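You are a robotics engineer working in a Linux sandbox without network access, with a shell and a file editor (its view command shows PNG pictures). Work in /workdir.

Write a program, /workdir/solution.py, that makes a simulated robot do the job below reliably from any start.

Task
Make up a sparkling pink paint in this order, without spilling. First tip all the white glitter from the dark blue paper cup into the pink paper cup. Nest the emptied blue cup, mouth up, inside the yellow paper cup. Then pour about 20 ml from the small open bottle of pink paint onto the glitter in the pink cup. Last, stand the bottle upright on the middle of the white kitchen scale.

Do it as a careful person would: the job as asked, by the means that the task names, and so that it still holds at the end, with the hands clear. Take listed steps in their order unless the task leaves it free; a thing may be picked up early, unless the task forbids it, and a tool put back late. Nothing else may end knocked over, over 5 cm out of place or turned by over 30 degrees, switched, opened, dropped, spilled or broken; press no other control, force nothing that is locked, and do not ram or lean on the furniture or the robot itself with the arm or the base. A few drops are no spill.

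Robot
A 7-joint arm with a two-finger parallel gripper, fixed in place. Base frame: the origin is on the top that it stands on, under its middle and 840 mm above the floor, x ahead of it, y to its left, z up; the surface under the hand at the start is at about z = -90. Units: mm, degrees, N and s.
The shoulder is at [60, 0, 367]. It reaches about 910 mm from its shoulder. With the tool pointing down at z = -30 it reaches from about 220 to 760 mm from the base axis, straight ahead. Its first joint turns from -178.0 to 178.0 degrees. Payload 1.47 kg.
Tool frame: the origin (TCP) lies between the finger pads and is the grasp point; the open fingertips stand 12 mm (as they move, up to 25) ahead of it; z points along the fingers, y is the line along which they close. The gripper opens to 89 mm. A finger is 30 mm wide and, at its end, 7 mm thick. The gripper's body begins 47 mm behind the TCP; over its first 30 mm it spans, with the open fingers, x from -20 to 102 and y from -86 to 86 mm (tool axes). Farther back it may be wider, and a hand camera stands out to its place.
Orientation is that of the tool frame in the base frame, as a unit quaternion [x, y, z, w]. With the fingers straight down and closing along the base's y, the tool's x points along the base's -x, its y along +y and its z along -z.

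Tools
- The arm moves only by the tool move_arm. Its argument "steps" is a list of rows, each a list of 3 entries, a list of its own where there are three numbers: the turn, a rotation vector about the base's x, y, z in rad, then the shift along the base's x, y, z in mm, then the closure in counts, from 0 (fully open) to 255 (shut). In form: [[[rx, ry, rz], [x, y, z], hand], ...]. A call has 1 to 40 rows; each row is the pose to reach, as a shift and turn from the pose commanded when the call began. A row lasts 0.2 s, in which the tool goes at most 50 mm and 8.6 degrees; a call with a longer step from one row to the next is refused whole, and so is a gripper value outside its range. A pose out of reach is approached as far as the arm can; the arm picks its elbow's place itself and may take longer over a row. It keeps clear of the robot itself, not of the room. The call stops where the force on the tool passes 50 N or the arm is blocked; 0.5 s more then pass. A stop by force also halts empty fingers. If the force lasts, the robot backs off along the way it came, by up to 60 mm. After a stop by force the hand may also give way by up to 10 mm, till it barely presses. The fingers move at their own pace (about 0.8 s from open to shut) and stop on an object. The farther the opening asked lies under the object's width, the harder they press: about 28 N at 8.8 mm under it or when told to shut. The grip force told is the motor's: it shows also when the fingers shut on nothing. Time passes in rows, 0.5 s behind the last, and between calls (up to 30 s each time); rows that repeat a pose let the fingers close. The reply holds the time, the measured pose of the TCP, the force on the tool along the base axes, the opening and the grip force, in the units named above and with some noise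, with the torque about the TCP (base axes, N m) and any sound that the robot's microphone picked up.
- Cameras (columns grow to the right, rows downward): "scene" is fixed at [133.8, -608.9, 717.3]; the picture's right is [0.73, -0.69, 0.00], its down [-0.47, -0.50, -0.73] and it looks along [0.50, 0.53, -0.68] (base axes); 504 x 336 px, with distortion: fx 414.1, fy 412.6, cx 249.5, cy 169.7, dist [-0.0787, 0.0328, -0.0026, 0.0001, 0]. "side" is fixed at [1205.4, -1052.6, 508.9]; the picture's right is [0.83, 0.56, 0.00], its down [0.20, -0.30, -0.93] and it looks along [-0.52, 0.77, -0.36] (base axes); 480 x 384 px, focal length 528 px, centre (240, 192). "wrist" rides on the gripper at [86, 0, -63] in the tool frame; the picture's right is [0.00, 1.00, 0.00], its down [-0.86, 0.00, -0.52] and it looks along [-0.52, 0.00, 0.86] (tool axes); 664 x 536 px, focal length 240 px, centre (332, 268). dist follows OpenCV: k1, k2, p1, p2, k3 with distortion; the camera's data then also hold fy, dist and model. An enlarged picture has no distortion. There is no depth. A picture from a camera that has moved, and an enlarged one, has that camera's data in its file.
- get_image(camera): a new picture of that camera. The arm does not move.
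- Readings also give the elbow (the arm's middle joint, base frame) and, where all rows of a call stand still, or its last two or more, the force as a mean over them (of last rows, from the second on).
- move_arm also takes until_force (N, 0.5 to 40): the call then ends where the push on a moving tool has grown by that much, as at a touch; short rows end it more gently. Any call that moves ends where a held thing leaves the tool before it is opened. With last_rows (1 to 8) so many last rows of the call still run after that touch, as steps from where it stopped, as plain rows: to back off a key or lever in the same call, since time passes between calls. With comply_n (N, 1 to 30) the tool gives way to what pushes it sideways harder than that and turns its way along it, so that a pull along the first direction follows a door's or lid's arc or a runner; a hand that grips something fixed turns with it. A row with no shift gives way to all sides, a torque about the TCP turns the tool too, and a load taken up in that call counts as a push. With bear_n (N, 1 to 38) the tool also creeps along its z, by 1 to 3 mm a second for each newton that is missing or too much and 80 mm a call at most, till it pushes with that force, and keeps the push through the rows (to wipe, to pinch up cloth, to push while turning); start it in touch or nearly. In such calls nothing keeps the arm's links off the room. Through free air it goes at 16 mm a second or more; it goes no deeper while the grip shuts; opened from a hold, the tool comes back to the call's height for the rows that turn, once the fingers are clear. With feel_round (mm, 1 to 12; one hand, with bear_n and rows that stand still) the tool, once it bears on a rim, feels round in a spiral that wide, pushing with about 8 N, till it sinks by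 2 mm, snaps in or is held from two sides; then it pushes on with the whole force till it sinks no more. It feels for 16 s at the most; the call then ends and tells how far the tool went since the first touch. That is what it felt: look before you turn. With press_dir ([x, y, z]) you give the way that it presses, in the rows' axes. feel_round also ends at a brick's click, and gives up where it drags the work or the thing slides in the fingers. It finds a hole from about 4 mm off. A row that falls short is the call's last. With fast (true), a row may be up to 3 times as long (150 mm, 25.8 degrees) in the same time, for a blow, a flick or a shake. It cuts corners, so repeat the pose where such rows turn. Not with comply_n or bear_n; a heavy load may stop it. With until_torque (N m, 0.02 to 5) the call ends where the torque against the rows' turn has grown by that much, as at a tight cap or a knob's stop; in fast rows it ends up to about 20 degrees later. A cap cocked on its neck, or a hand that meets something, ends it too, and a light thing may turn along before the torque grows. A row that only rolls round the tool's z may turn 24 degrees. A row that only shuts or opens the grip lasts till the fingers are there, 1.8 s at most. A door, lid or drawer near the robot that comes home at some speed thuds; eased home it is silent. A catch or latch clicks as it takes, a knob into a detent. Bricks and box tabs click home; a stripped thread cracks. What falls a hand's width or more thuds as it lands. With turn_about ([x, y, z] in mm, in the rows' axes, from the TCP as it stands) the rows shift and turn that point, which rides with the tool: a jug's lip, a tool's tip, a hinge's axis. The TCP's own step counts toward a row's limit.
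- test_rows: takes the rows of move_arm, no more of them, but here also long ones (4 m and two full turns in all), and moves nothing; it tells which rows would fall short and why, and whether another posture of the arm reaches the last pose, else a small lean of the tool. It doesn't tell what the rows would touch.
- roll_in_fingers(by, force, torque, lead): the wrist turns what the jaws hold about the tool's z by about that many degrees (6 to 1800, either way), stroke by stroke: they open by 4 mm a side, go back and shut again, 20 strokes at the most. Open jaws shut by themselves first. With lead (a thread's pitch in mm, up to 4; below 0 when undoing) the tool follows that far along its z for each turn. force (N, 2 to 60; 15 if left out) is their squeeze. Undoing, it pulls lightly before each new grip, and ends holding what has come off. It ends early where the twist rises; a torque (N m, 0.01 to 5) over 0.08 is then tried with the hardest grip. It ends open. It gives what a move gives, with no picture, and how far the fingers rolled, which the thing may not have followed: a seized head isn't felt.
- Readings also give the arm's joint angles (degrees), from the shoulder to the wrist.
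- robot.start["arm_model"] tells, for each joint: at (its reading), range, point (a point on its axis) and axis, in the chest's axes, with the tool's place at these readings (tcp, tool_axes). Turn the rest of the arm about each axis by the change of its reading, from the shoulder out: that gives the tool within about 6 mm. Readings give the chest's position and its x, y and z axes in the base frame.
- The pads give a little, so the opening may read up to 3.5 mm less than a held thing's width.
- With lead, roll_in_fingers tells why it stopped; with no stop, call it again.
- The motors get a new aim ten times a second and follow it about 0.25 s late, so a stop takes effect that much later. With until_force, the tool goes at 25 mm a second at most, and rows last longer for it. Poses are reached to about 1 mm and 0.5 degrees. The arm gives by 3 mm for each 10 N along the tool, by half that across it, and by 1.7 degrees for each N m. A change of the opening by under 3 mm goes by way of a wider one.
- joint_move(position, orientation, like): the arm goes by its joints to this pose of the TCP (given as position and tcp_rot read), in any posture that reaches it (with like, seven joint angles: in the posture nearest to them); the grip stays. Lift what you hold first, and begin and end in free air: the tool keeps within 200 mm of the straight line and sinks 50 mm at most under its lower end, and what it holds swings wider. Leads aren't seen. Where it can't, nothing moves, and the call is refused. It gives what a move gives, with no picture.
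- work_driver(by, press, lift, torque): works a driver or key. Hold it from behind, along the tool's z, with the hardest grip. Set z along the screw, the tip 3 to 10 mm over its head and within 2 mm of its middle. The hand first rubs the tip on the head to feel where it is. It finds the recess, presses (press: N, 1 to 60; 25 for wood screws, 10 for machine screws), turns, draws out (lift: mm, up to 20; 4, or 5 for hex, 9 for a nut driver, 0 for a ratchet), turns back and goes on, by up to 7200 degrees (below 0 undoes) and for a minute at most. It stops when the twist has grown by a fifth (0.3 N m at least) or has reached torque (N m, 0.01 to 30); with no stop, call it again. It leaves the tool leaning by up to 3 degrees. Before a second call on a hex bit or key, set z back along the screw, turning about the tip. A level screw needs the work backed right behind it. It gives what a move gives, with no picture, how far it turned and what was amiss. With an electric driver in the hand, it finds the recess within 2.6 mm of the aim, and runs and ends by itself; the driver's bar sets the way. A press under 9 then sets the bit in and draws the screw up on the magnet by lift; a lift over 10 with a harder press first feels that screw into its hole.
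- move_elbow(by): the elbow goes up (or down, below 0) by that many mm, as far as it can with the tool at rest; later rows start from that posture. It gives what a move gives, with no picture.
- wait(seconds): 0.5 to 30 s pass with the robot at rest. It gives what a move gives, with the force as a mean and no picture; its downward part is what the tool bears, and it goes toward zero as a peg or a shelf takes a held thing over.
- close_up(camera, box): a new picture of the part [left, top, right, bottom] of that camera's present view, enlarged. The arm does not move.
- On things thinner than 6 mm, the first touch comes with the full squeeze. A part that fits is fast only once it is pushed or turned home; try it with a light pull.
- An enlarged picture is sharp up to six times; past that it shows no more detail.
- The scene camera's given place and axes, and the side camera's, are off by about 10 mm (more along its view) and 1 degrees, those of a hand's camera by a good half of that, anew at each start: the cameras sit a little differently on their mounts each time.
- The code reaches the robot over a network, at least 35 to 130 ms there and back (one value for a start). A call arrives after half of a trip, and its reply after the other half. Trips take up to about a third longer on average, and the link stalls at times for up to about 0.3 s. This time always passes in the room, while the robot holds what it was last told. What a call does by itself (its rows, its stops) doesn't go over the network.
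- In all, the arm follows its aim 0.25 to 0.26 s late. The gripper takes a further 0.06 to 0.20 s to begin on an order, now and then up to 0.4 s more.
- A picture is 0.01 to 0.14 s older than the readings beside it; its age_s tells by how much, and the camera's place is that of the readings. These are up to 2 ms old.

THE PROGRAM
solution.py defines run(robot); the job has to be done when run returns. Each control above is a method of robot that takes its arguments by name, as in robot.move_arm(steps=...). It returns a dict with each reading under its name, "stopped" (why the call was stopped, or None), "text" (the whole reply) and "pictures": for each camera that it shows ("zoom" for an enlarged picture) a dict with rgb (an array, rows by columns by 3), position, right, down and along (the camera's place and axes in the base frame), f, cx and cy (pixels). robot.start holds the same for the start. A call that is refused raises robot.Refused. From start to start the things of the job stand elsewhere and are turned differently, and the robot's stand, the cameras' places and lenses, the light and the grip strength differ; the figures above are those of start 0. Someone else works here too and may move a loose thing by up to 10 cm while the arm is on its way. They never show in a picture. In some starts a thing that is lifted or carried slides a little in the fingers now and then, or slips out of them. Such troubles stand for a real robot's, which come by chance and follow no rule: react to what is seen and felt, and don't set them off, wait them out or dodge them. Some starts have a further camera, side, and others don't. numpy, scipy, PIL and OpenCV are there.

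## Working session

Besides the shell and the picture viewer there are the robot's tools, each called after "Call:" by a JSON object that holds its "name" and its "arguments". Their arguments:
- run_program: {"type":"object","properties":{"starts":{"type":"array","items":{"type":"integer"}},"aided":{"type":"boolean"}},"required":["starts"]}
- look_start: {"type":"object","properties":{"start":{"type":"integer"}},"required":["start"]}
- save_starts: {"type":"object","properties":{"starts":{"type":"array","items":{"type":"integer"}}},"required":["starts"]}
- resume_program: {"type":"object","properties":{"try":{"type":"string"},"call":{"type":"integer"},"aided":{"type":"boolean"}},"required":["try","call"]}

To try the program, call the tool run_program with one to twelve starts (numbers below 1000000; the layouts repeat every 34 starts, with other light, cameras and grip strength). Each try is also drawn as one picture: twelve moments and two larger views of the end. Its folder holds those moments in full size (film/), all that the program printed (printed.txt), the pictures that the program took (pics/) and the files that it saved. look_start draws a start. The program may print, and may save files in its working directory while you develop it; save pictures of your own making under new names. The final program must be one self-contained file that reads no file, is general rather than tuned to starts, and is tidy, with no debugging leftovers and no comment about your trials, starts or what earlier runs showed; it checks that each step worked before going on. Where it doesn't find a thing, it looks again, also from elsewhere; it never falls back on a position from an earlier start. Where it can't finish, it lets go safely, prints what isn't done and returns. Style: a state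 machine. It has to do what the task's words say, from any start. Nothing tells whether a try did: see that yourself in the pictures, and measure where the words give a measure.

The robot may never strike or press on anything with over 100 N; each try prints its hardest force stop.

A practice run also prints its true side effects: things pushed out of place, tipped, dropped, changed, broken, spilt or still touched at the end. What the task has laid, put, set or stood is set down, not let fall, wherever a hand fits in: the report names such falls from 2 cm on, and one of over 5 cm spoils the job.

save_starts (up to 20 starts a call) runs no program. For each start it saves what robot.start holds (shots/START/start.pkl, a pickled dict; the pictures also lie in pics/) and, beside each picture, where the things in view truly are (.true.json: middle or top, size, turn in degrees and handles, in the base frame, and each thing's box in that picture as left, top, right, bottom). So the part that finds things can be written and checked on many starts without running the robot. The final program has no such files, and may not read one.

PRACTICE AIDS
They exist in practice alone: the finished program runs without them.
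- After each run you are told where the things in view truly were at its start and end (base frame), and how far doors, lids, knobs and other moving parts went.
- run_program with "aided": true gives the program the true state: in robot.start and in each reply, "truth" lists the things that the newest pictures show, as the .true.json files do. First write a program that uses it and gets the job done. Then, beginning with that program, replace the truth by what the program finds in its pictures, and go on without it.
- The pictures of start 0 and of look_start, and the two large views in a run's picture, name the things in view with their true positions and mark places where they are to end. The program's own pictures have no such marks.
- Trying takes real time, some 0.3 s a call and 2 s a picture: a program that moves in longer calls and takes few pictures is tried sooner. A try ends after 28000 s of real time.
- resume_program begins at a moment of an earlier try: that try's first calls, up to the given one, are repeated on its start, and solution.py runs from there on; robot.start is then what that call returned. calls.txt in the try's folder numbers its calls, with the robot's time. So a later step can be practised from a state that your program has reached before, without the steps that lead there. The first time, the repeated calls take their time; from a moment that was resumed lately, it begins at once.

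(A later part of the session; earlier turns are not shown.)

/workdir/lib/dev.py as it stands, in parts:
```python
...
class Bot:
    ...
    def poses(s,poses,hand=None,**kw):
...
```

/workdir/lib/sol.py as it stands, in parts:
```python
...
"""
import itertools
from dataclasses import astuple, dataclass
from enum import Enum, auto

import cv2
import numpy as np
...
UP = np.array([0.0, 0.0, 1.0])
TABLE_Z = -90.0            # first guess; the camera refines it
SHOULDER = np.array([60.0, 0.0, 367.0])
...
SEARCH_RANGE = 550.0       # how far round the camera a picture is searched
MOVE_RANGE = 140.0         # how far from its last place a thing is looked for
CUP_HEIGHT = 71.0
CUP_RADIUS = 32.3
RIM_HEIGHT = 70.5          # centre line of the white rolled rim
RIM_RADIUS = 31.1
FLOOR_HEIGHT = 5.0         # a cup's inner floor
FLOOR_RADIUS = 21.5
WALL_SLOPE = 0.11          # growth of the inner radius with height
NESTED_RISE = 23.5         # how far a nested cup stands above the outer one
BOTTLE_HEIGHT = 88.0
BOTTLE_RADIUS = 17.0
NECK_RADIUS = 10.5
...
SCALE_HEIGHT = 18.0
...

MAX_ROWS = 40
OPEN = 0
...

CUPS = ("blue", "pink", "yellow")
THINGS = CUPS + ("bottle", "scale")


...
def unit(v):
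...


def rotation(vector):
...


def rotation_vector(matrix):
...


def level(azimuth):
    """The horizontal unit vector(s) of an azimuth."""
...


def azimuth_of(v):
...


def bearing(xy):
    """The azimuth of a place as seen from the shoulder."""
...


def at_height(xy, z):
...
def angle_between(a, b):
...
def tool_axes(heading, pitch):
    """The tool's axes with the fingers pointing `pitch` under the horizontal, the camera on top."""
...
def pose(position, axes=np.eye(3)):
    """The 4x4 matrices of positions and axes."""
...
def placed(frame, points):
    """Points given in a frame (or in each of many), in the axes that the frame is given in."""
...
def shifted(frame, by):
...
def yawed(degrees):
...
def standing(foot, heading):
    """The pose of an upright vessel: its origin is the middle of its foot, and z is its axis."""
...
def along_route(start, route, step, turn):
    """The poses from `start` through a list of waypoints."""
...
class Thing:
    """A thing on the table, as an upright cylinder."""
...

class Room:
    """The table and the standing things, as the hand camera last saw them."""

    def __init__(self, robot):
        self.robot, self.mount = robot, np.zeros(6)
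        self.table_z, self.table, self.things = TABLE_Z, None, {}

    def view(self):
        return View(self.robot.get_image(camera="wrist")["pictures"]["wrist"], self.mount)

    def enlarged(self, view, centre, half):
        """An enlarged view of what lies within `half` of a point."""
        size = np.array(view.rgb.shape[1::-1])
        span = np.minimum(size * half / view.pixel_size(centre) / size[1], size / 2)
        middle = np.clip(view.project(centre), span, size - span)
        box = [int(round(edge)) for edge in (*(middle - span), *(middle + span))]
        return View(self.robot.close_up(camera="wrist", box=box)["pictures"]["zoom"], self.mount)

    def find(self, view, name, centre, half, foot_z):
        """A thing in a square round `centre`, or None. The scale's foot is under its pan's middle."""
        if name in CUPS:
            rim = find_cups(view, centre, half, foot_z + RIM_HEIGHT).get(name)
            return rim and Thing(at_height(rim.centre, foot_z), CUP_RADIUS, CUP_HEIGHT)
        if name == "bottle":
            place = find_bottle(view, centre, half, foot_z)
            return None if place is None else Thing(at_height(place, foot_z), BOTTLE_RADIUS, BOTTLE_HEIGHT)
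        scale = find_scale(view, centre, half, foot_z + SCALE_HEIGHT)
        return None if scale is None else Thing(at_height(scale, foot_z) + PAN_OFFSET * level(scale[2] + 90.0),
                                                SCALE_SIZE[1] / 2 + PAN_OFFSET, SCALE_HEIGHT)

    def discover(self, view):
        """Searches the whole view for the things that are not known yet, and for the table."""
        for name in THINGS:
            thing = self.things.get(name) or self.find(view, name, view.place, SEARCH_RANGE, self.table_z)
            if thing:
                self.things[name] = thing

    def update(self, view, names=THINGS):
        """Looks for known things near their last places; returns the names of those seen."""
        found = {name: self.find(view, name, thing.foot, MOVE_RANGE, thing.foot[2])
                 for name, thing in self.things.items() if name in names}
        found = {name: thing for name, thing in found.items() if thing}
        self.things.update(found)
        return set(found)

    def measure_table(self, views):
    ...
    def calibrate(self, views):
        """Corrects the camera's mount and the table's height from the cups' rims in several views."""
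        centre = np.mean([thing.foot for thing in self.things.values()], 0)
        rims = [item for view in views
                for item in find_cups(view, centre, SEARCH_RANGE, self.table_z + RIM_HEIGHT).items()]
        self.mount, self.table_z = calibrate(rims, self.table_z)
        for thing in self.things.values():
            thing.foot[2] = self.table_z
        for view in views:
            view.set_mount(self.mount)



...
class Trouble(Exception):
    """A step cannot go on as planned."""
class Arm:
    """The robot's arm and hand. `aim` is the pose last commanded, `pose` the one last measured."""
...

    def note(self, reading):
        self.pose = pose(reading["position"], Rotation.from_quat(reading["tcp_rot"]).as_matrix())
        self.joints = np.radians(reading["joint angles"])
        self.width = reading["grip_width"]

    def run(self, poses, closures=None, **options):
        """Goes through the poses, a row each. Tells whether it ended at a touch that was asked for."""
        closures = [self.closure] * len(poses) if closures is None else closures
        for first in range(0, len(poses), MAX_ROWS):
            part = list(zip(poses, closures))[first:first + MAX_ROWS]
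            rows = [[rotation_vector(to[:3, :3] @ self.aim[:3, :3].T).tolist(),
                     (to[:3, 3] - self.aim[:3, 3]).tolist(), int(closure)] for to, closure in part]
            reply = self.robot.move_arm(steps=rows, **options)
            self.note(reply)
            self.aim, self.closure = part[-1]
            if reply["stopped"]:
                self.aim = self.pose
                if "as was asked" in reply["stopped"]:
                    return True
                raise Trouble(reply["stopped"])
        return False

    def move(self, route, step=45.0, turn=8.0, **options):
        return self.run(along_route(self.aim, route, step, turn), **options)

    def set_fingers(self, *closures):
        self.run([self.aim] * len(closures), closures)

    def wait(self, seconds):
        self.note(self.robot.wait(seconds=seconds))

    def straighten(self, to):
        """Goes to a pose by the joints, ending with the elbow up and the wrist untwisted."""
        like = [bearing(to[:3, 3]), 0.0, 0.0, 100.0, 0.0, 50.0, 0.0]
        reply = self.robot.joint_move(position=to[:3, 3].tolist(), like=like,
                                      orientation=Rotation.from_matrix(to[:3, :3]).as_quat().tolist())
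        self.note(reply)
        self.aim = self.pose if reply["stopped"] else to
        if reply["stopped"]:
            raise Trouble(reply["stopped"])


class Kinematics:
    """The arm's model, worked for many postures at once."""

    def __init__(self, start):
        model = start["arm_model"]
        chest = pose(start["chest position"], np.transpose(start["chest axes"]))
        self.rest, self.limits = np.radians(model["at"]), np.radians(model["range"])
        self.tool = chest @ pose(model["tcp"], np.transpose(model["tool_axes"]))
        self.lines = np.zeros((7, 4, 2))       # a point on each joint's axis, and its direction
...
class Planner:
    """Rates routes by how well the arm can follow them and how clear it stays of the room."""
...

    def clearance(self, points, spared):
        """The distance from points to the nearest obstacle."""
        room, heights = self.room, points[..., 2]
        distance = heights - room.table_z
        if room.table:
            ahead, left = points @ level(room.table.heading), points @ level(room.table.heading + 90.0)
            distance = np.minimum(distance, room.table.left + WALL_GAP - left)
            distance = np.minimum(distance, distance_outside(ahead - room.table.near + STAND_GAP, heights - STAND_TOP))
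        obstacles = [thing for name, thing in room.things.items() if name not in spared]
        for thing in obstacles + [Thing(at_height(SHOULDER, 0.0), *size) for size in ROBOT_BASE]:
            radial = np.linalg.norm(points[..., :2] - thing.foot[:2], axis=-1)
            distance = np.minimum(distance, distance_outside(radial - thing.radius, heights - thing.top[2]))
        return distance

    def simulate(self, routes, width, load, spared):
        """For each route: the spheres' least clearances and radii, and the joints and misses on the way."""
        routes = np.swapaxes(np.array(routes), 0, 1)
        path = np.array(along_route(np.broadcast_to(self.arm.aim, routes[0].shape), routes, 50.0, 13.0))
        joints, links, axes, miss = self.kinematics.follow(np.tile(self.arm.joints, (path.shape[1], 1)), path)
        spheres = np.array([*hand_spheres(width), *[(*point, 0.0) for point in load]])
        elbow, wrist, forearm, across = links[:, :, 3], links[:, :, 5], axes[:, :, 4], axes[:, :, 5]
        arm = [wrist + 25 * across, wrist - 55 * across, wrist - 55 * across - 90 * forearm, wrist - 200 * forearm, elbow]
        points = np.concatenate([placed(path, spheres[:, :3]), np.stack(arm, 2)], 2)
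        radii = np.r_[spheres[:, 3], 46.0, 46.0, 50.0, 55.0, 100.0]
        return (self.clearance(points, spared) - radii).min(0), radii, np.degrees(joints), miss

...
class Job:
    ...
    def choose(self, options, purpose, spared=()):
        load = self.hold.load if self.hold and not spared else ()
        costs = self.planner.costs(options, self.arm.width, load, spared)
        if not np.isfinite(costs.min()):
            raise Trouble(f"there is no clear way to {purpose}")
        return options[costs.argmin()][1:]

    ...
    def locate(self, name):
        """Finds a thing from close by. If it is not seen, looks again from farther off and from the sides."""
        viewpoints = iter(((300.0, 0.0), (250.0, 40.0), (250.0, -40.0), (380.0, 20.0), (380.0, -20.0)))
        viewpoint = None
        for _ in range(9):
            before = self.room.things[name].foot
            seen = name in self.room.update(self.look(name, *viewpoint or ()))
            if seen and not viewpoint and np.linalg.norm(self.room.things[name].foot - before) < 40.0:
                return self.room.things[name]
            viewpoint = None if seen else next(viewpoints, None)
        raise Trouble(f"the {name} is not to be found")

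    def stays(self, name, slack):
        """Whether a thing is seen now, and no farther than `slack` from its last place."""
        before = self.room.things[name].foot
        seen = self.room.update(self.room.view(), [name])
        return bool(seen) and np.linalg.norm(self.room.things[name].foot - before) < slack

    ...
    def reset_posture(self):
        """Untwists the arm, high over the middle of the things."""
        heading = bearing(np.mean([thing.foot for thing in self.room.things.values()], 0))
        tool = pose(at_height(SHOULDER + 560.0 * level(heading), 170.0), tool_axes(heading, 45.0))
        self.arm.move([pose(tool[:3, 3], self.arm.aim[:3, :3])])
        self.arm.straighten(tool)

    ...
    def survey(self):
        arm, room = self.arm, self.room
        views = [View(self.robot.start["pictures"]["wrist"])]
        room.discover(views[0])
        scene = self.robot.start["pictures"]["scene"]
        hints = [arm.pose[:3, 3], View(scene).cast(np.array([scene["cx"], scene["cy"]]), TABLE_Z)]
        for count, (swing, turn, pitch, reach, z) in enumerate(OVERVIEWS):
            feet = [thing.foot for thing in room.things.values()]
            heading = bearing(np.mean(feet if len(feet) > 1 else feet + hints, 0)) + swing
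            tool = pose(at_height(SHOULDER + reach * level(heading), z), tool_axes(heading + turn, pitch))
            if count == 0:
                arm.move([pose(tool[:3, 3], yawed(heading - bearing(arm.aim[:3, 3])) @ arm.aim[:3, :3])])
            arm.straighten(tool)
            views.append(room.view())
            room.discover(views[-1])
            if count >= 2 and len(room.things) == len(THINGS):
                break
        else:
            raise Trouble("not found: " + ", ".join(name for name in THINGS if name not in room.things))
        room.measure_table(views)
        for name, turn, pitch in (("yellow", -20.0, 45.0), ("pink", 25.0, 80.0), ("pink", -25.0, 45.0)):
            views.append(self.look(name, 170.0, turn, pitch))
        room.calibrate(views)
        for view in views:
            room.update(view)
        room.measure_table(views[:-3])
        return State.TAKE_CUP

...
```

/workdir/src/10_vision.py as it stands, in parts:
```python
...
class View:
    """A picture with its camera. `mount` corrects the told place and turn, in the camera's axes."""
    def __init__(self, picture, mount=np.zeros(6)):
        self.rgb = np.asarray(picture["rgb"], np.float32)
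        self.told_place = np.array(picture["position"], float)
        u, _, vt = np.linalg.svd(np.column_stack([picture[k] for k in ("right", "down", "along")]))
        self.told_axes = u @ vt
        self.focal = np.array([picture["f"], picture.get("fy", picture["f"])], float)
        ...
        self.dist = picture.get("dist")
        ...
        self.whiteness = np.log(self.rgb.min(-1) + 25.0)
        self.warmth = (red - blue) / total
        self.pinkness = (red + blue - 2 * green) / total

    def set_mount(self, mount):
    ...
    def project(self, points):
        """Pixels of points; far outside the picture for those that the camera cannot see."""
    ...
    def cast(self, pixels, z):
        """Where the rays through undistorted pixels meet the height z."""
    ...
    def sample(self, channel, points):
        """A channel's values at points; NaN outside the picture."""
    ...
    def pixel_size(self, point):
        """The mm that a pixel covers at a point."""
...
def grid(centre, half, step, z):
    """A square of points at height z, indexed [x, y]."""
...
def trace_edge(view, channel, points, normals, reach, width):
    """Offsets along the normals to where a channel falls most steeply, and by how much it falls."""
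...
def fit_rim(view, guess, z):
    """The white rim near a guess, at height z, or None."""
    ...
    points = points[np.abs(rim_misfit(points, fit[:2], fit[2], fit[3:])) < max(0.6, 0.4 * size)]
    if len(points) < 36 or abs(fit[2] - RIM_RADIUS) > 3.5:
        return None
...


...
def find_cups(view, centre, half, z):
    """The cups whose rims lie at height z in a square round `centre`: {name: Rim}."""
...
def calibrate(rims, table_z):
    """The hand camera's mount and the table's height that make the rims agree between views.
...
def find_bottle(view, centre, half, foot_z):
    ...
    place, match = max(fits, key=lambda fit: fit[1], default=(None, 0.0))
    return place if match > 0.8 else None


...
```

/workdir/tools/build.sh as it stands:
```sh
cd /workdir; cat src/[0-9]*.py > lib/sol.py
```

```bash
cd /workdir; mkdir -p old; cp -r src old/src_v1; python3 - <<'E'
import re
p='src/00_head.py'; s=open(p).read()
s=s.replace("""import itertools
from dataclasses import astuple, dataclass
""","""import itertools
from collections import Counter
from contextlib import suppress
from dataclasses import astuple, dataclass, replace
""")
s=s.replace("""FLOOR_HEIGHT = 5.0         # a cup's inner floor
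FLOOR_RADIUS = 21.5
""","""FLOOR_HEIGHT = 4.7         # a cup's inner floor
FLOOR_RADIUS = 22.7
""")
a=s.index("MAX_ROWS = 40"); b=s.index("CUPS = (")
s=s[:a]+'''PAINT_WANTED = 20.0        # ml
PAINT_RANGE = (16.5, 25.0)
PAINT_ZERO = 7.3           # the height that the paint's edge is counted from, the glitter allowed for
PAINT_PER_MM = 1.75
PAINT_TILT = 97.0          # the bottle is tilted no farther, and by PAINT_TILT_STEP a row
PAINT_TILT_STEP = 7.0
DOSES = {10: 4.0, 11: 7.0, 12: 10.0, 13: 15.0, 14: 20.0}   # rows of a swing of the bottle: ml that run out
MAX_POURS = 4
GLITTER_TRACE = 0.05       # a cup's floor with a smaller grainy share than this is bare

MAX_ROWS = 40
MAX_VISITS = 8             # of any one state
OPEN = 0
HOLD_FORCE = 0.45          # with less grip force than this the fingers hold nothing
TOUCH_FORCE = 2.5
CAMERA = np.array([86.0, 0.0, -63.0])          # in the tool frame
FINGER_CORNERS = ([15.0, 0.0, 22.5], [-15.0, 0.0, 22.5])
SIGHT_LINES = (([-0.25, 0.0, 0.97], 0.0), ([-0.3, 0.5, 0.95], 0.7), ([-0.3, -0.5, 0.95], 0.7))   # with dislikes
APPROACH = 70.0            # the hand comes at a vessel from this far back
LIFT = 120.0               # a vessel is lifted this high
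HOVER = 85.0               # and comes this high over the place where it is put
READY_TILT = 55.0          # the last look before a pour is at this tilt
PITCHES = (30.0, 36.0, 42.0, 48.0, 55.0)
NEAR = 230.0               # only a look from within this distance is exact enough to work by
VIEWPOINTS = ((200, 0), (200, 10), (300, 0), (220, 40), (220, -40),                   # distance, turn
              (380, 20), (200, 20), (380, -20), (200, -20))
OVERVIEWS = ((0, 0, 70, 480, 300), (-12, 20, 55, 470, 200), (5, -30, 70, 470, 200),   # swing, turn, pitch, reach, z
             (0, 0, 85, 560, 380), (-25, 0, 60, 450, 300), (8, 15, 60, 450, 300), (0, 0, 45, 560, 150))
CALIBRATION_VIEWS = (("yellow", -20.0, 45.0), ("pink", 25.0, 80.0), ("pink", -25.0, 45.0))   # cup, turn, pitch
SLIDE_SPREAD = np.array([5.0, 2.0, 2.5, 8.0, 0.04])    # how much a held vessel is expected to shift, tip and flatten
SLIDE_NOISE = np.array([3.0, 3.0, 7.0, 2.5])           # a smaller shift or tip than this is not believed

'''+s[b:]
open(p,'w').write(s)

p='src/10_vision.py'; s=open(p).read()
s=s.replace("""        self.warmth = (red - blue) / total
        self.pinkness = (red + blue - 2 * green) / total
""","""        self.redness = np.log(red + 10.0)
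        self.warmth = (red - blue) / total
        self.chroma = red + blue - 2 * green
        self.pinkness = self.chroma / total
""")
s=s.replace("abs(fit[2] - RIM_RADIUS) > 3.5:","abs(fit[2] - RIM_RADIUS) > 1.2 + 1.5 * size:")
s=s.replace("return place if match > 0.8 else None","return place if match > 0.83 else None")
s+='''
# ----------------------------------------------------------------------------- looking into vessels

def slid(frame, vessel, slide):
    """A vessel's frame after a slide: a shift of its mouth, and a tip about the line between the fingers."""
    slide, mouth = np.asarray(slide, float), vessel.height * UP
    return frame @ pose(slide[..., :3] + mouth, rotation(np.radians(slide[..., 3, None]) * [0, 1, 0])) @ pose(-mouth)


def ring_stretch(vessel, slide):
    """How the rings of a held vessel are flattened by the fingers."""
    return np.array([1.0, 1.0 - vessel.flattening - slide[4] * (vessel.flattening > 0), 1.0])


def refine_slide(view, frame, vessel, slide):
    """Fits a slide to the edges near a guess; also gives the share of each ring that was found."""
    outward = level(np.arange(0.0, 360.0, 7.5))
    for reach in (6.5, 4.0, 2.7):
        guess, edges = slid(frame, vessel, slide), []
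        normals = outward @ guess[:3, :3].T
        for height, radius, channel, fall in vessel.rings:
            points = placed(guess, radius * outward * ring_stretch(vessel, slide) + height * UP)
            size = view.pixel_size(points.mean(0))
            offset, strength = trace_edge(view, np.sign(fall) * getattr(view, channel), points, normals,
                                          reach * size, 2.0 * size)
            edges.append((points + offset[:, None] * normals)[strength > abs(fall)])

        def misfits(v):
            inward = np.linalg.inv(slid(frame, vessel, v))
            eye = placed(inward, [view.place])[0]
            for (height, radius, *_), points in zip(vessel.rings, edges):
                rays = placed(inward, points) - eye
                hits = (eye + rays * (height - eye[2]) / rays[:, 2:]) / ring_stretch(vessel, v)
                yield (np.linalg.norm(hits[:, :2], axis=1) - radius) * view.focal[0] / (eye[2] - height)

        slide = least_squares(lambda v: np.concatenate([*misfits(v), v / SLIDE_SPREAD]), slide,
                              loss="cauchy", f_scale=0.7, x_scale=SLIDE_SPREAD).x
    return slide, np.array([np.exp(-(misfit / 1.2) ** 2).sum() / len(outward) for misfit in misfits(slide)])


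def find_slide(view, frame, vessel):
    """How far a held vessel has slid from its supposed frame, or None if it is not seen in the hand."""
    slides = np.array(list(itertools.product(range(-12, 13), [0.0], range(-9, 10, 3), np.arange(-30, 31, 1.5), [0.0])))
    frames, outward = slid(frame, vessel, slides), level(np.arange(0.0, 360.0, 15.0)) * ring_stretch(vessel, slides[0])
    score = -0.01 * np.sum((slides / SLIDE_SPREAD) ** 2, 1)
    for height, radius, channel, fall in vessel.rings:
        inside, outside = (view.sample(getattr(view, channel), placed(frames, (radius + d) * outward + height * UP))
                           for d in (-1.0, 1.0))
        score += np.tanh(np.nan_to_num(inside - outside) / (2 * fall)).mean(1)
    fits = [refine_slide(view, frame, vessel, guess) for guess in (slides[score.argmax()], np.zeros(5))]
    slide, shares = max(fits, key=lambda fit: fit[1].sum() - 0.03 * np.sum((fit[0] / SLIDE_SPREAD) ** 2))
    seen = shares.mean() > 0.35 and shares.min() > 0.15 and np.abs(slide[:3]).max() < 12.0
    return slide[:4] if seen else None


def grainy_share(view, frame):
    """The share of a cup's floor that shows small dark grains."""
    points = grid([0.0, 0.0], 17.0, 0.3, FLOOR_HEIGHT)
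    image = ndimage.gaussian_filter(np.nan_to_num(view.sample(view.whiteness, placed(frame, points))), 1.0)
    grains = ndimage.grey_closing(image, 11) - image > 0.12
    return float(grains[np.linalg.norm(points[..., :2], axis=-1) < 17.0].mean())


def paint_volume(view, foot):
    """The ml in a standing cup, by where its bright contents meet the far wall; None if that is not seen."""
    outward = level(azimuth_of(foot - view.place) + np.arange(-80.0, 81.0, 4.0))
    heights = np.arange(0.0, 50.0, 0.25)
    radii = FLOOR_RADIUS - 0.7 + WALL_SLOPE * (heights - FLOOR_HEIGHT)
    wall = view.sample(view.redness, foot + radii[:, None, None] * outward + heights[:, None, None] * UP)
    falls = np.median(np.nan_to_num(wall[:-8] - wall[8:]), 1)
    if falls.max() < 0.1:
        return None
    return max(PAINT_PER_MM * (heights[falls.argmax() + 4] - PAINT_ZERO), 0.0)

'''
open(p,'w').write(s)

p='src/15_room.py'; s=open(p).read()
a=s.index("class Room:"); b=s.index("    def find(self")
s=s[:a]+'''class Room:
    """The table and the standing things, as the hand camera last saw them."""

    def __init__(self, robot):
        self.robot, self.mount = robot, np.zeros(6)
        self.table_z, self.table, self.things = TABLE_Z, None, {}
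        self.views = {"scene": View(robot.start["pictures"]["scene"])}

    @property
    def middle(self):
        return np.mean([thing.foot for thing in self.things.values()], 0)

    def view(self):
        self.views["wrist"] = View(self.robot.get_image(camera="wrist")["pictures"]["wrist"], self.mount)
        return self.views["wrist"]

    def enlarged(self, centre, half, camera="wrist"):
        """An enlarged view of what lies within `half` of a point, from where the camera last looked."""
        view = self.views[camera]
        size = np.array(view.rgb.shape[1::-1])
        span = np.minimum(size * half / view.pixel_size(centre) / size[1], size / 2)
        middle = np.clip(view.project(centre), span, size - span)
        box = [int(round(edge)) for edge in (*(middle - span), *(middle + span))]
        picture = self.robot.close_up(camera=camera, box=box)["pictures"]["zoom"]
        return View(picture, self.mount if camera == "wrist" else np.zeros(6))

'''+s[b:]
s=s.replace('''    def update(self, view, names=THINGS):
        """Looks for known things near their last places; returns the names of those seen."""
        found = {name: self.find(view, name, thing.foot, MOVE_RANGE, thing.foot[2])
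                 for name, thing in self.things.items() if name in names}
        found = {name: thing for name, thing in found.items() if thing}
        self.things.update(found)
        return set(found)
''','''    def shift(self, view, name):
        """Looks for a known thing round its last place. Tells how far from there it is seen, or None."""
        before = self.things[name].foot
        half = max(MOVE_RANGE, 0.6 * np.linalg.norm(view.place - before))
        thing = self.find(view, name, before, half, before[2])
        if thing is None:
            return None
        self.things[name] = thing
        return float(np.linalg.norm(thing.foot - before))

    def update(self, view):
        """The shifts of all known things."""
        return {name: self.shift(view, name) for name in self.things}

    def glance(self, name):
        """A cup as the fixed camera sees it, or None. That place is only fit to compare with another such."""
        cup = self.things[name]
        return self.find(self.enlarged(cup.top, MOVE_RANGE, "scene"), name, cup.foot, MOVE_RANGE, cup.foot[2])
''')
s=s.replace('''        centre = np.mean([thing.foot for thing in self.things.values()], 0)
        rims = [item for view in views
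                for item in find_cups(view, centre, SEARCH_RANGE''','''        rims = [item for view in views
                for item in find_cups(view, self.middle, SEARCH_RANGE''')
open(p,'w').write(s)

p='src/20_arm.py'; s=open(p).read()
a=s.index("    def note(self"); b=s.index("class Kinematics:")
s=s[:a]+'''    def note(self, reading):
        self.pose = pose(reading["position"], Rotation.from_quat(reading["tcp_rot"]).as_matrix())
        self.joints = np.radians(reading["joint angles"])
        self.width, self.squeeze = reading["grip_width"], reading["grasp_force"]

    def arrive(self, reply, aim):
        """Takes in the reply to a motion. Tells whether it ended at a touch that was asked for."""
        self.note(reply)
        miss, stop = np.linalg.inv(aim) @ self.pose, reply["stopped"]
        if np.linalg.norm(miss[:3, 3]) > 6.0 or np.degrees(np.linalg.norm(rotation_vector(miss[:3, :3]))) > 4.0:
            stop = stop or "the arm fell short of its aim"
        self.aim = self.pose if stop else aim
        if stop and "as was asked" not in stop:
            raise Trouble(stop)
        return bool(stop)

    def run(self, poses, **options):
        """Goes through the poses, a row each. Tells whether it ended at a touch that was asked for."""
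        for first in range(0, len(poses), MAX_ROWS):
            part = poses[first:first + MAX_ROWS]
            rows = [[rotation_vector(to[:3, :3] @ self.aim[:3, :3].T).tolist(),
                     (to[:3, 3] - self.aim[:3, 3]).tolist(), self.closure] for to in part]
            if self.arrive(self.robot.move_arm(steps=rows, **options), part[-1]):
                return True
        return False

    def move(self, route, step=45.0, turn=8.0, **options):
        return self.run(along_route(self.aim, route, step, turn), **options)

    def wait(self, seconds):
        self.note(self.robot.wait(seconds=seconds))

    def set_fingers(self, closure):
        self.closure = closure
        self.run([self.aim])

    def grip(self, closure):
        """Closes the fingers till they rest. On soft paper they hunt for a while, and may tell of a loss."""
        with suppress(Trouble):
            self.set_fingers(closure)
        widths = [self.width]
        while len(widths) < 3 or (np.ptp(widths[-3:]) > 0.45 and len(widths) < 12):
            self.wait(0.5)
            widths.append(self.width)

    def straighten(self, to):
        """Goes to a pose by the joints, ending with the elbow up and the wrist untwisted."""
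        self.arrive(self.robot.joint_move(position=to[:3, 3].tolist(),
                                          orientation=Rotation.from_matrix(to[:3, :3]).as_quat().tolist(),
                                          like=[bearing(to[:3, 3]), 0.0, 0.0, 100.0, 0.0, 50.0, 0.0]), to)


'''+s[b:]
s=s.replace('''    def clearance(self, points, spared):
        """The distance from points to the nearest obstacle."""
        room, heights = self.room, points[..., 2]
        distance = heights - room.table_z
''','''    def clearance(self, points, carried, spared):
        """The distance from points to the nearest obstacle. The table is none to those that are carried."""
        room, heights = self.room, points[..., 2]
        distance = np.where(carried, np.inf, heights - room.table_z)
''')
s=s.replace("self.clearance(points, spared) - radii","self.clearance(points, radii == 0.0, spared) - radii")
open(p,'w').write(s)
E
cat > src/30_routes.py <<'E'

# ----------------------------------------------------------------------------- routes

@dataclass(frozen=True)
class Vessel:
    """How a vessel is shaped, gripped, seen in the hand and poured from."""
    name: str
    outline: tuple         # (height, radius) from the foot to the mouth
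    mouth: tuple           # half axes of the held mouth: along the fingers, across them
    flattening: float      # the share by which the fingers press it in
    rings: tuple           # its edges in the hand camera: height, radius, channel, the channel's fall outward
    grasp_height: float
    opening: int           # the closure with which the hand comes at it
    open_width: float
    closure: int
    dry_tilt: float        # nothing runs out up to this tilt
    last_tilt: float
    lip_offset: float      # how far past the receiving cup's middle the lip is held
    lip_heights: tuple     # tilts, and the lip's heights over the receiving cup's rim

    @property
    def height(self):
        return self.outline[-1][0]

    def at(self, foot):
        return Thing(foot, max(radius for _, radius in self.outline), self.height)


CUP = Vessel(
    name="blue", outline=((0.0, 22.5), (35.0, 27.0), (CUP_HEIGHT, CUP_RADIUS)), mouth=(32.5, 28.5), flattening=0.12,
    rings=((RIM_HEIGHT, RIM_RADIUS - 1.2, "redness", -0.15), (FLOOR_HEIGHT, FLOOR_RADIUS, "redness", 0.15)),
    grasp_height=64.0, opening=OPEN, open_width=89.0, closure=105, dry_tilt=75.0, last_tilt=130.0,
    lip_offset=-8.0, lip_heights=((0, 45, 70, 90, 110, 120, 130), (100, 72, 42, 26, 20, 26, 38)))
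BOTTLE = Vessel(
    name="bottle", outline=((0.0, 17.0), (35.0, 17.0), (65.0, 17.0), (BOTTLE_HEIGHT, NECK_RADIUS)), mouth=(10.0, 10.0),
    flattening=0.0, rings=((BOTTLE_HEIGHT, NECK_RADIUS - 1.2, "redness", -0.08),
                           (BOTTLE_HEIGHT, NECK_RADIUS, "chroma", 12.0), (65.0, BOTTLE_RADIUS, "chroma", 12.0)),
    grasp_height=48.0, opening=80, open_width=61.0, closure=200, dry_tilt=READY_TILT, last_tilt=100.0,
    lip_offset=3.0, lip_heights=((0, 45, 70, 90, 105), (125, 82, 50, 34, 28)))


@dataclass
class Hold:
    """A vessel in the hand: `grip` is the tool's pose in the vessel's frame."""
    vessel: Vessel
    grip: np.ndarray

    @classmethod
    def planned(cls, vessel, pitch, short=0.0):
        return cls(vessel, pose([-short, 0.0, vessel.grasp_height], tool_axes(0.0, pitch)))

    @property
    def pitch(self):
        """The fingers' pitch while the vessel is upright."""
        return angle_between(self.grip[:3, 2], UP) - 90.0

    @property
    def width(self):
        return 2 * np.interp(self.vessel.grasp_height - 25.0, *zip(*self.vessel.outline))

    @property
    def load(self):
        """Points on the vessel, in the tool frame."""
        rings = [radius * level(np.arange(0.0, 360.0, 45.0)) + height * UP for height, radius in self.vessel.outline]
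        return placed(np.linalg.inv(self.grip), np.concatenate(rings))

    @property
    def nesting_rise(self):
        """How near the held cup can sink to the foot of another before the fingers touch its rim."""
        return max(CUP_HEIGHT + 1.5 - placed(self.grip, FINGER_CORNERS)[:, 2].min(), NESTED_RISE)

    def frame(self, tool):
        """The vessel's pose for a pose of the tool."""
        return tool @ np.linalg.inv(self.grip)

    def upright(self, foot, heading):
        """The tool's pose that stands the vessel on a point."""
        return standing(foot, heading) @ self.grip

    def tipped(self, target, heading, side, swing, lift, tilts):
        """The tool's poses that tilt the vessel toward its `side`, the lip staying over the target.

        The fingers end at `heading` and begin `swing` off it; for that the vessel also turns about
        the vertical, but only while it is tilted too little to pour.
        """
        vessel, spout, tilts = self.vessel, level(side), np.asarray(tilts, float)
        hinge = np.radians(np.cross(UP, spout))
        last_yaw = heading - azimuth_of(rotation(vessel.last_tilt * hinge) @ self.grip[:3, 2])
        yaw = np.interp(tilts, [0.0, vessel.dry_tilt], [heading + swing, last_yaw])
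        axes = yawed(yaw) @ rotation(tilts[:, None] * hinge)
        stretch = np.r_[vessel.mouth, 0.0]
        lip = stretch * unit(stretch * spout) + vessel.height * UP
        height = np.interp(tilts, *vessel.lip_heights) + lift
        lips = target + vessel.lip_offset * level(side + yaw) + height[:, None] * UP
        return list(pose(lips - axes @ lip, axes) @ self.grip)


def headings(place):
    """(dislike, heading) for the headings from which the hand may work at a place."""
    return [((turn / 75.0) ** 2, bearing(place) + turn) for turn in np.arange(-75.0, 76.0, 15.0)]


def overhead(tool, z):
    """The pose straight above `tool` at the height z, or `tool` if that is higher."""
    return shifted(tool, max(z - tool[2, 3], 0.0) * UP)


def look_options(target, distance, turn, pitch, headroom):
    """Poses from which the camera sees a point clear of the hand and of what it holds."""
    options = []
    for (_, heading), (side, aside), lean in itertools.product(headings(target), SIGHT_LINES, (-15.0, 0.0, 15.0)):
        axes = tool_axes(heading, pitch + lean)
        tool = pose(target - axes @ (CAMERA + distance * unit(side)), axes)
        dislike = ((heading - bearing(target) - turn) / 40.0) ** 2 + (lean / 15.0) ** 2 + aside
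        options.append((dislike, [overhead(tool, target[2] + headroom)]))
    return options


def grasp_options(vessel, foot, pitch):
    """Ways to come at a standing vessel; at the end of its reach the hand stays a little short."""
    options = []
    for (dislike, heading), short in itertools.product(headings(foot), (0.0, 5.0, 10.0, 14.0, 18.0)):
        hold = Hold.planned(vessel, pitch, short)
        tool = hold.upright(foot, heading)
        route = [tool @ pose([0.0, 0.0, -APPROACH]), tool, shifted(tool, LIFT * UP)]
        options.append((dislike + (short / 6.0) ** 2, route, hold, heading))
    return options


def pour_options(hold, target):
    """Ways to tilt the held vessel over a cup's mouth."""
    options = []
    for (dislike, heading), side, swing, lift in itertools.product(
            headings(target), (-50.0, -35.0, -20.0, 20.0, 35.0, 50.0), (0.0, 40.0), (0.0, 14.0)):
        way = (target, heading, side, swing * np.sign(side), lift)
        route = hold.tipped(*way, np.linspace(0.0, hold.vessel.last_tilt, 14))
        options.append((dislike + (lift / 10.0) ** 2, route, way))
    return options


def put_options(hold, foot):
    """Ways to lower the held vessel onto a point."""
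    return [(dislike, [hold.upright(foot + HOVER * UP, heading), hold.upright(foot, heading)], heading)
            for dislike, heading in headings(foot)]

E
cat > src/40_job.py <<'E'

# ----------------------------------------------------------------------------- what the hand does

class Hand:
    """Looks, takes, tilts and puts. Each of these checks its own result and raises Trouble if that is amiss."""

    def __init__(self, robot):
        self.arm, self.room = Arm(robot), Room(robot)
        self.planner = Planner(self.arm, self.room)
        self.hold = None       # what is in the fingers
        self.home = None       # where that stood
        self.way = None        # how it is being tilted

    def choose(self, options, purpose, spared=()):
        costs = self.planner.costs(options, self.arm.width, self.hold.load if self.hold else (), spared)
        if not np.isfinite(costs.min()):
            raise Trouble(f"there is no clear way to {purpose}")
        return options[costs.argmin()][1:]

    def rise(self):
        top = overhead(self.arm.aim, self.room.table_z + 180.0)
        if top[2, 3] > self.arm.aim[2, 3] + 5.0:
            self.arm.move([top], step=25.0)

    def reset_posture(self):
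        """Untwists the arm, high over the middle of the things."""
        heading = bearing(self.room.middle)
        tool = pose(at_height(SHOULDER + 560.0 * level(heading), 170.0), tool_axes(heading, 45.0))
        self.arm.move([pose(tool[:3, 3], self.arm.aim[:3, :3])])
        self.arm.straighten(tool)

    def look(self, thing, distance, turn=0.0, pitch=None):
        """A view of a thing's top; what is held stays about upright unless a pitch is given."""
        pitch = pitch or (self.hold.pitch if self.hold else 55.0)
        distance += 1.5 * (thing.radius - CUP_RADIUS)
        route, = self.choose(look_options(thing.top, distance, turn, pitch, 100.0 if self.hold else 55.0), "look")
        self.arm.move(route)
        return self.room.view()

    def locate(self, name, swing=0.0, pitch=None):
        """Finds a thing from close by. If it is not seen, looks again from farther off and from the sides."""
        for distance, turn in VIEWPOINTS:
            shift = self.room.update(self.look(self.room.things[name], distance, swing + turn, pitch))[name]
            if shift is not None and shift < 40.0 and distance < NEAR:
                return self.room.things[name]
        raise Trouble(f"{NAMES[name]} is not seen standing anywhere")

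    def stays(self, name, slack):
        """Whether a thing is seen now, and no farther than `slack` from its last place."""
        shift = self.room.shift(self.room.view(), name)
        return shift is not None and shift < slack

    def check_unmoved(self, name, glance, must_see=False):
        """Makes sure that no camera sees a thing away from where it was. `glance` is the fixed camera's old sight."""
        shift = self.room.shift(self.room.views["wrist"], name)
        if shift is None and glance:
            now = self.room.glance(name)
            shift = now and float(np.linalg.norm(now.foot - glance.foot))
        if shift is None and must_see:
            raise Trouble(f"{NAMES[name]} is out of sight")
        if shift is not None and shift > 10.0:
            raise Trouble(f"{NAMES[name]} has moved by {shift:.0f} mm")

    def check_hold(self, must_see=True):
        """Makes sure that the vessel is still in the hand, and allows for a slide between the fingers."""
        hold, frame = self.hold, self.hold.frame(self.arm.pose)
        slide = find_slide(self.room.view(), frame, hold.vessel)
        if slide is None and self.arm.squeeze < HOLD_FORCE:
            self.let_go(at_height(frame[:3, 3], self.room.table_z))
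            raise Trouble(f"{NAMES[hold.vessel.name]} is not in the hand")
        if slide is None and must_see:
            raise Trouble(f"it is not clear how {NAMES[hold.vessel.name]} sits in the hand")
        if slide is not None and np.any(np.abs(slide) > SLIDE_NOISE * (2.0 if self.way else 1.0)):
            self.hold = replace(hold, grip=np.linalg.inv(slid(frame, hold.vessel, slide)) @ self.arm.pose)

    def best_pitch(self, vessel, goal):
        """The fingers' pitch that suits the grasp, the pour and the putting down on `goal` alike."""
        things, costs = self.room.things, {}
        for pitch in PITCHES:
            hold, name = Hold.planned(vessel, pitch), vessel.name
            place = things[goal].foot + (hold.nesting_rise if vessel is CUP else SCALE_HEIGHT) * UP
            stations = ((grasp_options(vessel, things[name].foot, pitch), vessel.open_width, (), [name, "scale"]),
                        (pour_options(hold, things["pink"].top), hold.width, hold.load, [name]),
                        (put_options(hold, place), hold.width, hold.load, [name, goal]))
            costs[pitch] = ((pitch - 42.0) / 15.0) ** 2 + sum(
                min(self.planner.costs(*station).min(), limit) for station, limit in zip(stations, (np.inf, 60.0, 60.0)))
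        return min(costs, key=costs.get)

    def surround(self, vessel, goal):
        """Brings the open fingers round a standing vessel, and tells their heading."""
        name, arm = vessel.name, self.arm
        for _ in range(4):
            options = grasp_options(vessel, self.locate(name).foot, self.best_pitch(vessel, goal))
            (near, *_), hold, heading = self.choose(options, NAMES[name], [name])
            arm.move([near], step=30.0)
            if self.stays(name, 10.0):
                arm.move([hold.upright(self.room.things[name].foot, heading)], step=15.0)
                if self.stays(name, 6.0):
                    return heading
                arm.move([near], step=20.0)
        raise Trouble(f"{NAMES[name]} does not stay between the fingers")

    def take(self, vessel, goal):
        """Grips a vessel that is to end on `goal`, and lifts it."""
        arm = self.arm
        self.reset_posture()
        arm.set_fingers(vessel.opening)
        heading = self.surround(vessel, goal)
        self.home = self.room.things[vessel.name]
        aside = (self.home.foot - arm.pose[:3, 3]) @ arm.pose[:3, 1]
        arm.move([shifted(arm.aim, aside * arm.pose[:3, 1])])
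        arm.grip(vessel.closure)
        self.hold = Hold(vessel, np.linalg.inv(standing(self.home.foot, heading)) @ arm.pose)
        del self.room.things[vessel.name]
        arm.run([shifted(arm.aim, rise * UP) for rise in (4.0, 9.0, 15.0, *np.arange(30.0, LIFT + 1, 15.0))])
        self.check_hold()

    def tilt(self, to, step=5.0):
        """Tilts the held vessel along the chosen way."""
        now = angle_between(self.hold.frame(self.arm.aim)[:3, 2], UP)
        self.arm.move(self.hold.tipped(*self.way, np.linspace(now, to, int(abs(to - now) / step) + 2)))

    def begin_pour(self, must_see):
        """Tilts the held vessel over the pink cup, short of pouring, and makes sure of both once more."""
        pink, glance = self.locate("pink"), self.room.glance("pink")
        route, way = self.choose(pour_options(self.hold, pink.top), "pour")
        self.arm.move(route[:1], step=35.0)
        self.way = way
        self.tilt(READY_TILT)
        self.check_hold(must_see=False)
        self.check_unmoved("pink", glance, must_see)
        self.room.things["pink"] = pink
        self.choose([(0.0, self.hold.tipped(*way, np.linspace(READY_TILT, self.hold.vessel.last_tilt, 8)))], "pour")
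        self.tilt(READY_TILT)

    def end_pour(self):
        if self.way:
            self.tilt(0.0)
            self.way = None

    def put(self, foot, support, gap, overshoot, glance=None):
        """Carries the held vessel over a point and lowers it, by touch from `gap` above to `overshoot` under it.

        Tells how high over the point it has come to rest.
        """
        (above, _), heading = self.choose(put_options(self.hold, foot), NAMES[support], [support])
        self.arm.move([above], step=35.0)
        self.check_hold()
        self.check_unmoved(support, glance)
        self.arm.move([self.hold.upright(foot + rise * UP, heading) for rise in (HOVER, gap)], step=20.0)
        self.arm.move([self.hold.upright(foot - overshoot * UP, heading)], step=3.0, until_force=TOUCH_FORCE)
        return self.hold.frame(self.arm.pose)[2, 3] - foot[2]

    def let_go(self, foot):
        """Opens the fingers; the vessel is then taken to stand at `foot`."""
        vessel, self.hold, self.way = self.hold.vessel, None, None
        self.room.things[vessel.name] = vessel.at(foot)
        self.arm.set_fingers(vessel.opening)

    def set_down(self, foot):
        """Stands whatever is held on a free spot."""
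        if self.hold:
            self.room.update(self.look(self.hold.vessel.at(foot), NEAR))
            if self.put(foot, "scale", gap=15.0, overshoot=6.0) > 12.0:
                raise Trouble("something is in the way")
            self.let_go(foot)
            self.rise()


# ----------------------------------------------------------------------------- the job

class State(Enum):
    SURVEY = auto()
    TAKE_CUP = auto()
    TIP_GLITTER = auto()
    CHECK_GLITTER = auto()
    NEST_CUP = auto()
    CHECK_NEST = auto()
    TAKE_BOTTLE = auto()
    CHECK_PAINT = auto()
    POUR_PAINT = auto()
    STAND_BOTTLE = auto()
    CHECK_BOTTLE = auto()
    RECOVER = auto()
    GIVE_UP = auto()
    DONE = auto()


GOALS = {State.TIP_GLITTER: "tip the glitter into the pink cup",
         State.NEST_CUP: "nest the blue cup in the yellow cup",
         State.POUR_PAINT: "pour about 20 ml of paint onto the glitter",
         State.STAND_BOTTLE: "stand the bottle on the middle of the scale"}
RESUME = {State.TIP_GLITTER: State.TAKE_CUP, State.CHECK_GLITTER: State.TAKE_CUP, State.NEST_CUP: State.TAKE_CUP,
          State.CHECK_PAINT: State.TAKE_BOTTLE, State.POUR_PAINT: State.TAKE_BOTTLE,
          State.STAND_BOTTLE: State.TAKE_BOTTLE}       # after trouble; any other state is simply run again


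class Job:
    """The state machine. Each state is the method of its name, which returns the next state."""

    def __init__(self, robot):
        self.hand = Hand(robot)
        self.arm, self.room = self.hand.arm, self.hand.room
        self.mishaps = (Trouble, robot.Refused, ValueError)
        self.visits, self.troubles, self.interrupted = Counter(), Counter(), None
        self.reached = set()
        self.tippings, self.pours, self.paint = 0, 0, 0.0

    def run(self):
        state = State.SURVEY
        while state is not State.DONE:
            self.visits[state] += 1
            if self.visits[state] > MAX_VISITS:
                state = State.GIVE_UP
            try:
                state = getattr(self, state.name.lower())()
            except self.mishaps as mishap:
                print(f"{state.name}: {mishap}")
                self.troubles[state] += 1
                self.interrupted = self.interrupted if state is State.RECOVER else state
                state = State.RECOVER
        undone = [text for goal, text in GOALS.items() if goal not in self.reached]
        print("Not done: " + "; ".join(undone) + "." if undone else "The job is done.")

    def survey(self):
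        """Finds the things and the table from above, and calibrates the hand camera on the cups."""
        arm, room = self.arm, self.room
        views = [room.view()]
        room.discover(views[0])
        hints = [arm.pose[:3, 3], room.views["scene"].cast(room.views["scene"].centre, TABLE_Z)]
        for count, (swing, turn, pitch, reach, z) in enumerate(OVERVIEWS):
            feet = [thing.foot for thing in room.things.values()]
            heading = bearing(np.mean(feet if len(feet) > 1 else feet + hints, 0)) + swing
            tool = pose(at_height(SHOULDER + reach * level(heading), z), tool_axes(heading + turn, pitch))
            if count == 0:
                arm.move([pose(tool[:3, 3], yawed(heading - bearing(arm.aim[:3, 3])) @ arm.aim[:3, :3])])
            arm.straighten(tool)
            views.append(room.view())
            room.discover(views[-1])
            if count >= 2 and len(room.things) == len(NAMES):
                break
        else:
            raise Trouble("not found: " + ", ".join(text for name, text in NAMES.items() if name not in room.things))
        room.measure_table(views)
        near = [self.hand.look(room.things[name], 170.0, *way) for name, *way in CALIBRATION_VIEWS]
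        room.calibrate(views + near)
        for view in views + near:
            room.update(view)
        room.measure_table(views)
        return State.TAKE_CUP

    def take_cup(self):
        if not self.hand.hold:
            self.hand.take(CUP, "yellow")
        if State.TIP_GLITTER in self.reached:
            return State.NEST_CUP
        return State.CHECK_GLITTER if self.tippings else State.TIP_GLITTER

    def tip_glitter(self):
        self.hand.begin_pour(must_see=not self.troubles[State.TIP_GLITTER])
        self.hand.tilt(95.0)
        self.hand.tilt(CUP.last_tilt, step=2.5)
        self.tippings += 1
        self.arm.wait(2.0 * self.tippings)
        self.hand.end_pour()
        return State.CHECK_GLITTER

    def check_glitter(self):
        """The blue cup's floor has to be bare, and the pink cup's grainy. What two tippings leave is not loose."""
        self.hand.check_hold()
        blue = self.hand.hold.frame(self.arm.pose)
        if grainy_share(self.room.enlarged(blue[:3, 3], 35.0), blue) > GLITTER_TRACE and self.tippings < 2:
            return State.TIP_GLITTER
        for swing in (0.0, 45.0, -45.0):
            pink = self.hand.locate("pink", swing, pitch=68.0)
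            if grainy_share(self.room.enlarged(pink.foot, 45.0), pose(pink.foot)) > GLITTER_TRACE:
                self.reached.add(State.TIP_GLITTER)
                return State.NEST_CUP
        print("No glitter is seen in the pink cup.")
        return State.GIVE_UP

    def nest_cup(self):
        yellow, glance = self.hand.locate("yellow"), self.room.glance("yellow")
        foot = yellow.foot + self.hand.hold.nesting_rise * UP
        if self.hand.put(foot, "yellow", gap=48.0, overshoot=0.0, glance=glance) > 10.0:
            raise Trouble("the blue cup catches on the yellow one")
        self.hand.check_hold(must_see=False)
        self.hand.check_unmoved("yellow", glance)
        self.hand.let_go(yellow.foot + NESTED_RISE * UP)
        return State.CHECK_NEST

    def check_nest(self):
        """The blue cup's rim has to stand as high as only the yellow cup under it can hold it."""
        self.hand.rise()
        try:
            self.hand.locate("blue")
        except Trouble:
            self.room.things["blue"] = CUP.at(at_height(self.room.things["blue"].foot, self.room.table_z))
            print("The blue cup is not seen in the yellow one.")
            return State.TAKE_CUP
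        del self.room.things["yellow"]
        self.reached.add(State.NEST_CUP)
        return State.TAKE_BOTTLE

    def take_bottle(self):
        if not self.hand.hold:
            self.hand.take(BOTTLE, "scale")
        if State.POUR_PAINT in self.reached:
            return State.STAND_BOTTLE
        return State.CHECK_PAINT if self.pours else State.POUR_PAINT

    def pour_paint(self):
        """Swings the bottle down and up again, for as long as the missing paint takes to run out."""
        rows = min(DOSES, key=lambda rows: abs(self.paint + DOSES[rows] - PAINT_WANTED))
        tilts = [min(READY_TILT + PAINT_TILT_STEP * min(row, rows - row), PAINT_TILT) for row in range(1, rows + 1)]
        self.hand.begin_pour(must_see=not self.troubles[State.POUR_PAINT])
        self.pours += 1
        self.arm.run(self.hand.hold.tipped(*self.hand.way, tilts))
        self.arm.wait(3.0)
        self.hand.end_pour()
        return State.CHECK_PAINT

    def check_paint(self):
        """Measures the paint by its level; a level that seems low is also looked at from the sides."""
        volumes = []
        for swing in (0.0, 35.0, -35.0):
            pink = self.hand.locate("pink", swing)
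            view = self.room.enlarged(pink.top - 20.0 * UP, 50.0)
            rim = fit_rim(view, pink.foot, pink.foot[2] + RIM_HEIGHT)
            volume = rim and paint_volume(view, at_height(rim.centre, pink.foot[2]))
            volumes += [] if volume is None else [volume]
            if volumes and volumes[-1] >= PAINT_RANGE[0]:
                break
        if not volumes:
            raise Trouble("the level in the pink cup is not seen")
        self.paint = max(volumes)
        print(f"The pink cup holds {self.paint:.1f} ml of paint.")
        if self.paint < PAINT_RANGE[0] and self.pours < MAX_POURS:
            return State.POUR_PAINT
        if PAINT_RANGE[0] <= self.paint <= PAINT_RANGE[1]:
            self.reached.add(State.POUR_PAINT)
        return State.STAND_BOTTLE

    def stand_bottle(self):
        pan = self.hand.locate("scale").top
        if abs(self.hand.put(pan, "scale", gap=15.0, overshoot=12.0)) > 8.0:
            raise Trouble("the bottle does not meet the scale at its height")
        self.hand.let_go(pan)
        return State.CHECK_BOTTLE

    def check_bottle(self):
        self.hand.rise()
        miss = np.linalg.norm(self.hand.locate("bottle").foot - self.hand.locate("scale").top)
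        print(f"The bottle stands {miss:.0f} mm from the middle of the pan.")
        if miss > 15.0:
            return State.TAKE_BOTTLE
        self.reached.add(State.STAND_BOTTLE)
        return State.DONE

    def recover(self):
        """Rights what is held and lifts the hand clear. Where trouble recurs, the vessel is gripped anew."""
        hand = self.hand
        hand.end_pour()
        if hand.hold:
            hand.check_hold(must_see=False)
        hand.rise()
        if hand.hold and self.troubles[self.interrupted] == 3:
            hand.set_down(hand.home.foot)
        return RESUME.get(self.interrupted, self.interrupted)

    def give_up(self):
        """Stands what is held where it was, or else on the scale, and leaves the hand clear."""
        hand = self.hand
        for spot in (hand.home.foot, self.room.things["scale"].top) if hand.hold else ():
            with suppress(*self.mishaps):
                hand.end_pour()
                hand.rise()
                hand.set_down(spot)
        with suppress(*self.mishaps):
            hand.rise()
        if hand.hold:
            print(f"There is no safe place to let go of {NAMES[hand.hold.vessel.name]}.")
        return State.DONE


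def run(robot):
    Job(robot).run()
E
python3 - <<'E'
p='/workdir/src/00_head.py'; s=open(p).read()
s=s.replace('''THINGS = CUPS + ("bottle", "scale")
''','''NAMES = {"blue": "the blue cup", "pink": "the pink cup", "yellow": "the yellow cup",
         "bottle": "the bottle", "scale": "the scale"}
''')
open(p,'w').write(s)
p='/workdir/src/15_room.py'; s=open(p).read()
s=s.replace("for name in THINGS:","for name in NAMES:")
open(p,'w').write(s)
E
sh tools/build.sh; python3 -m pyflakes lib/sol.py 2>&1 | head; python3 -c "
import sys; sys.path.insert(0,'lib'); import sol"; wc lib/sol.py
```

```text
python3.13: No module named pyflakes
 1401  7989 67950 lib/sol.py
```

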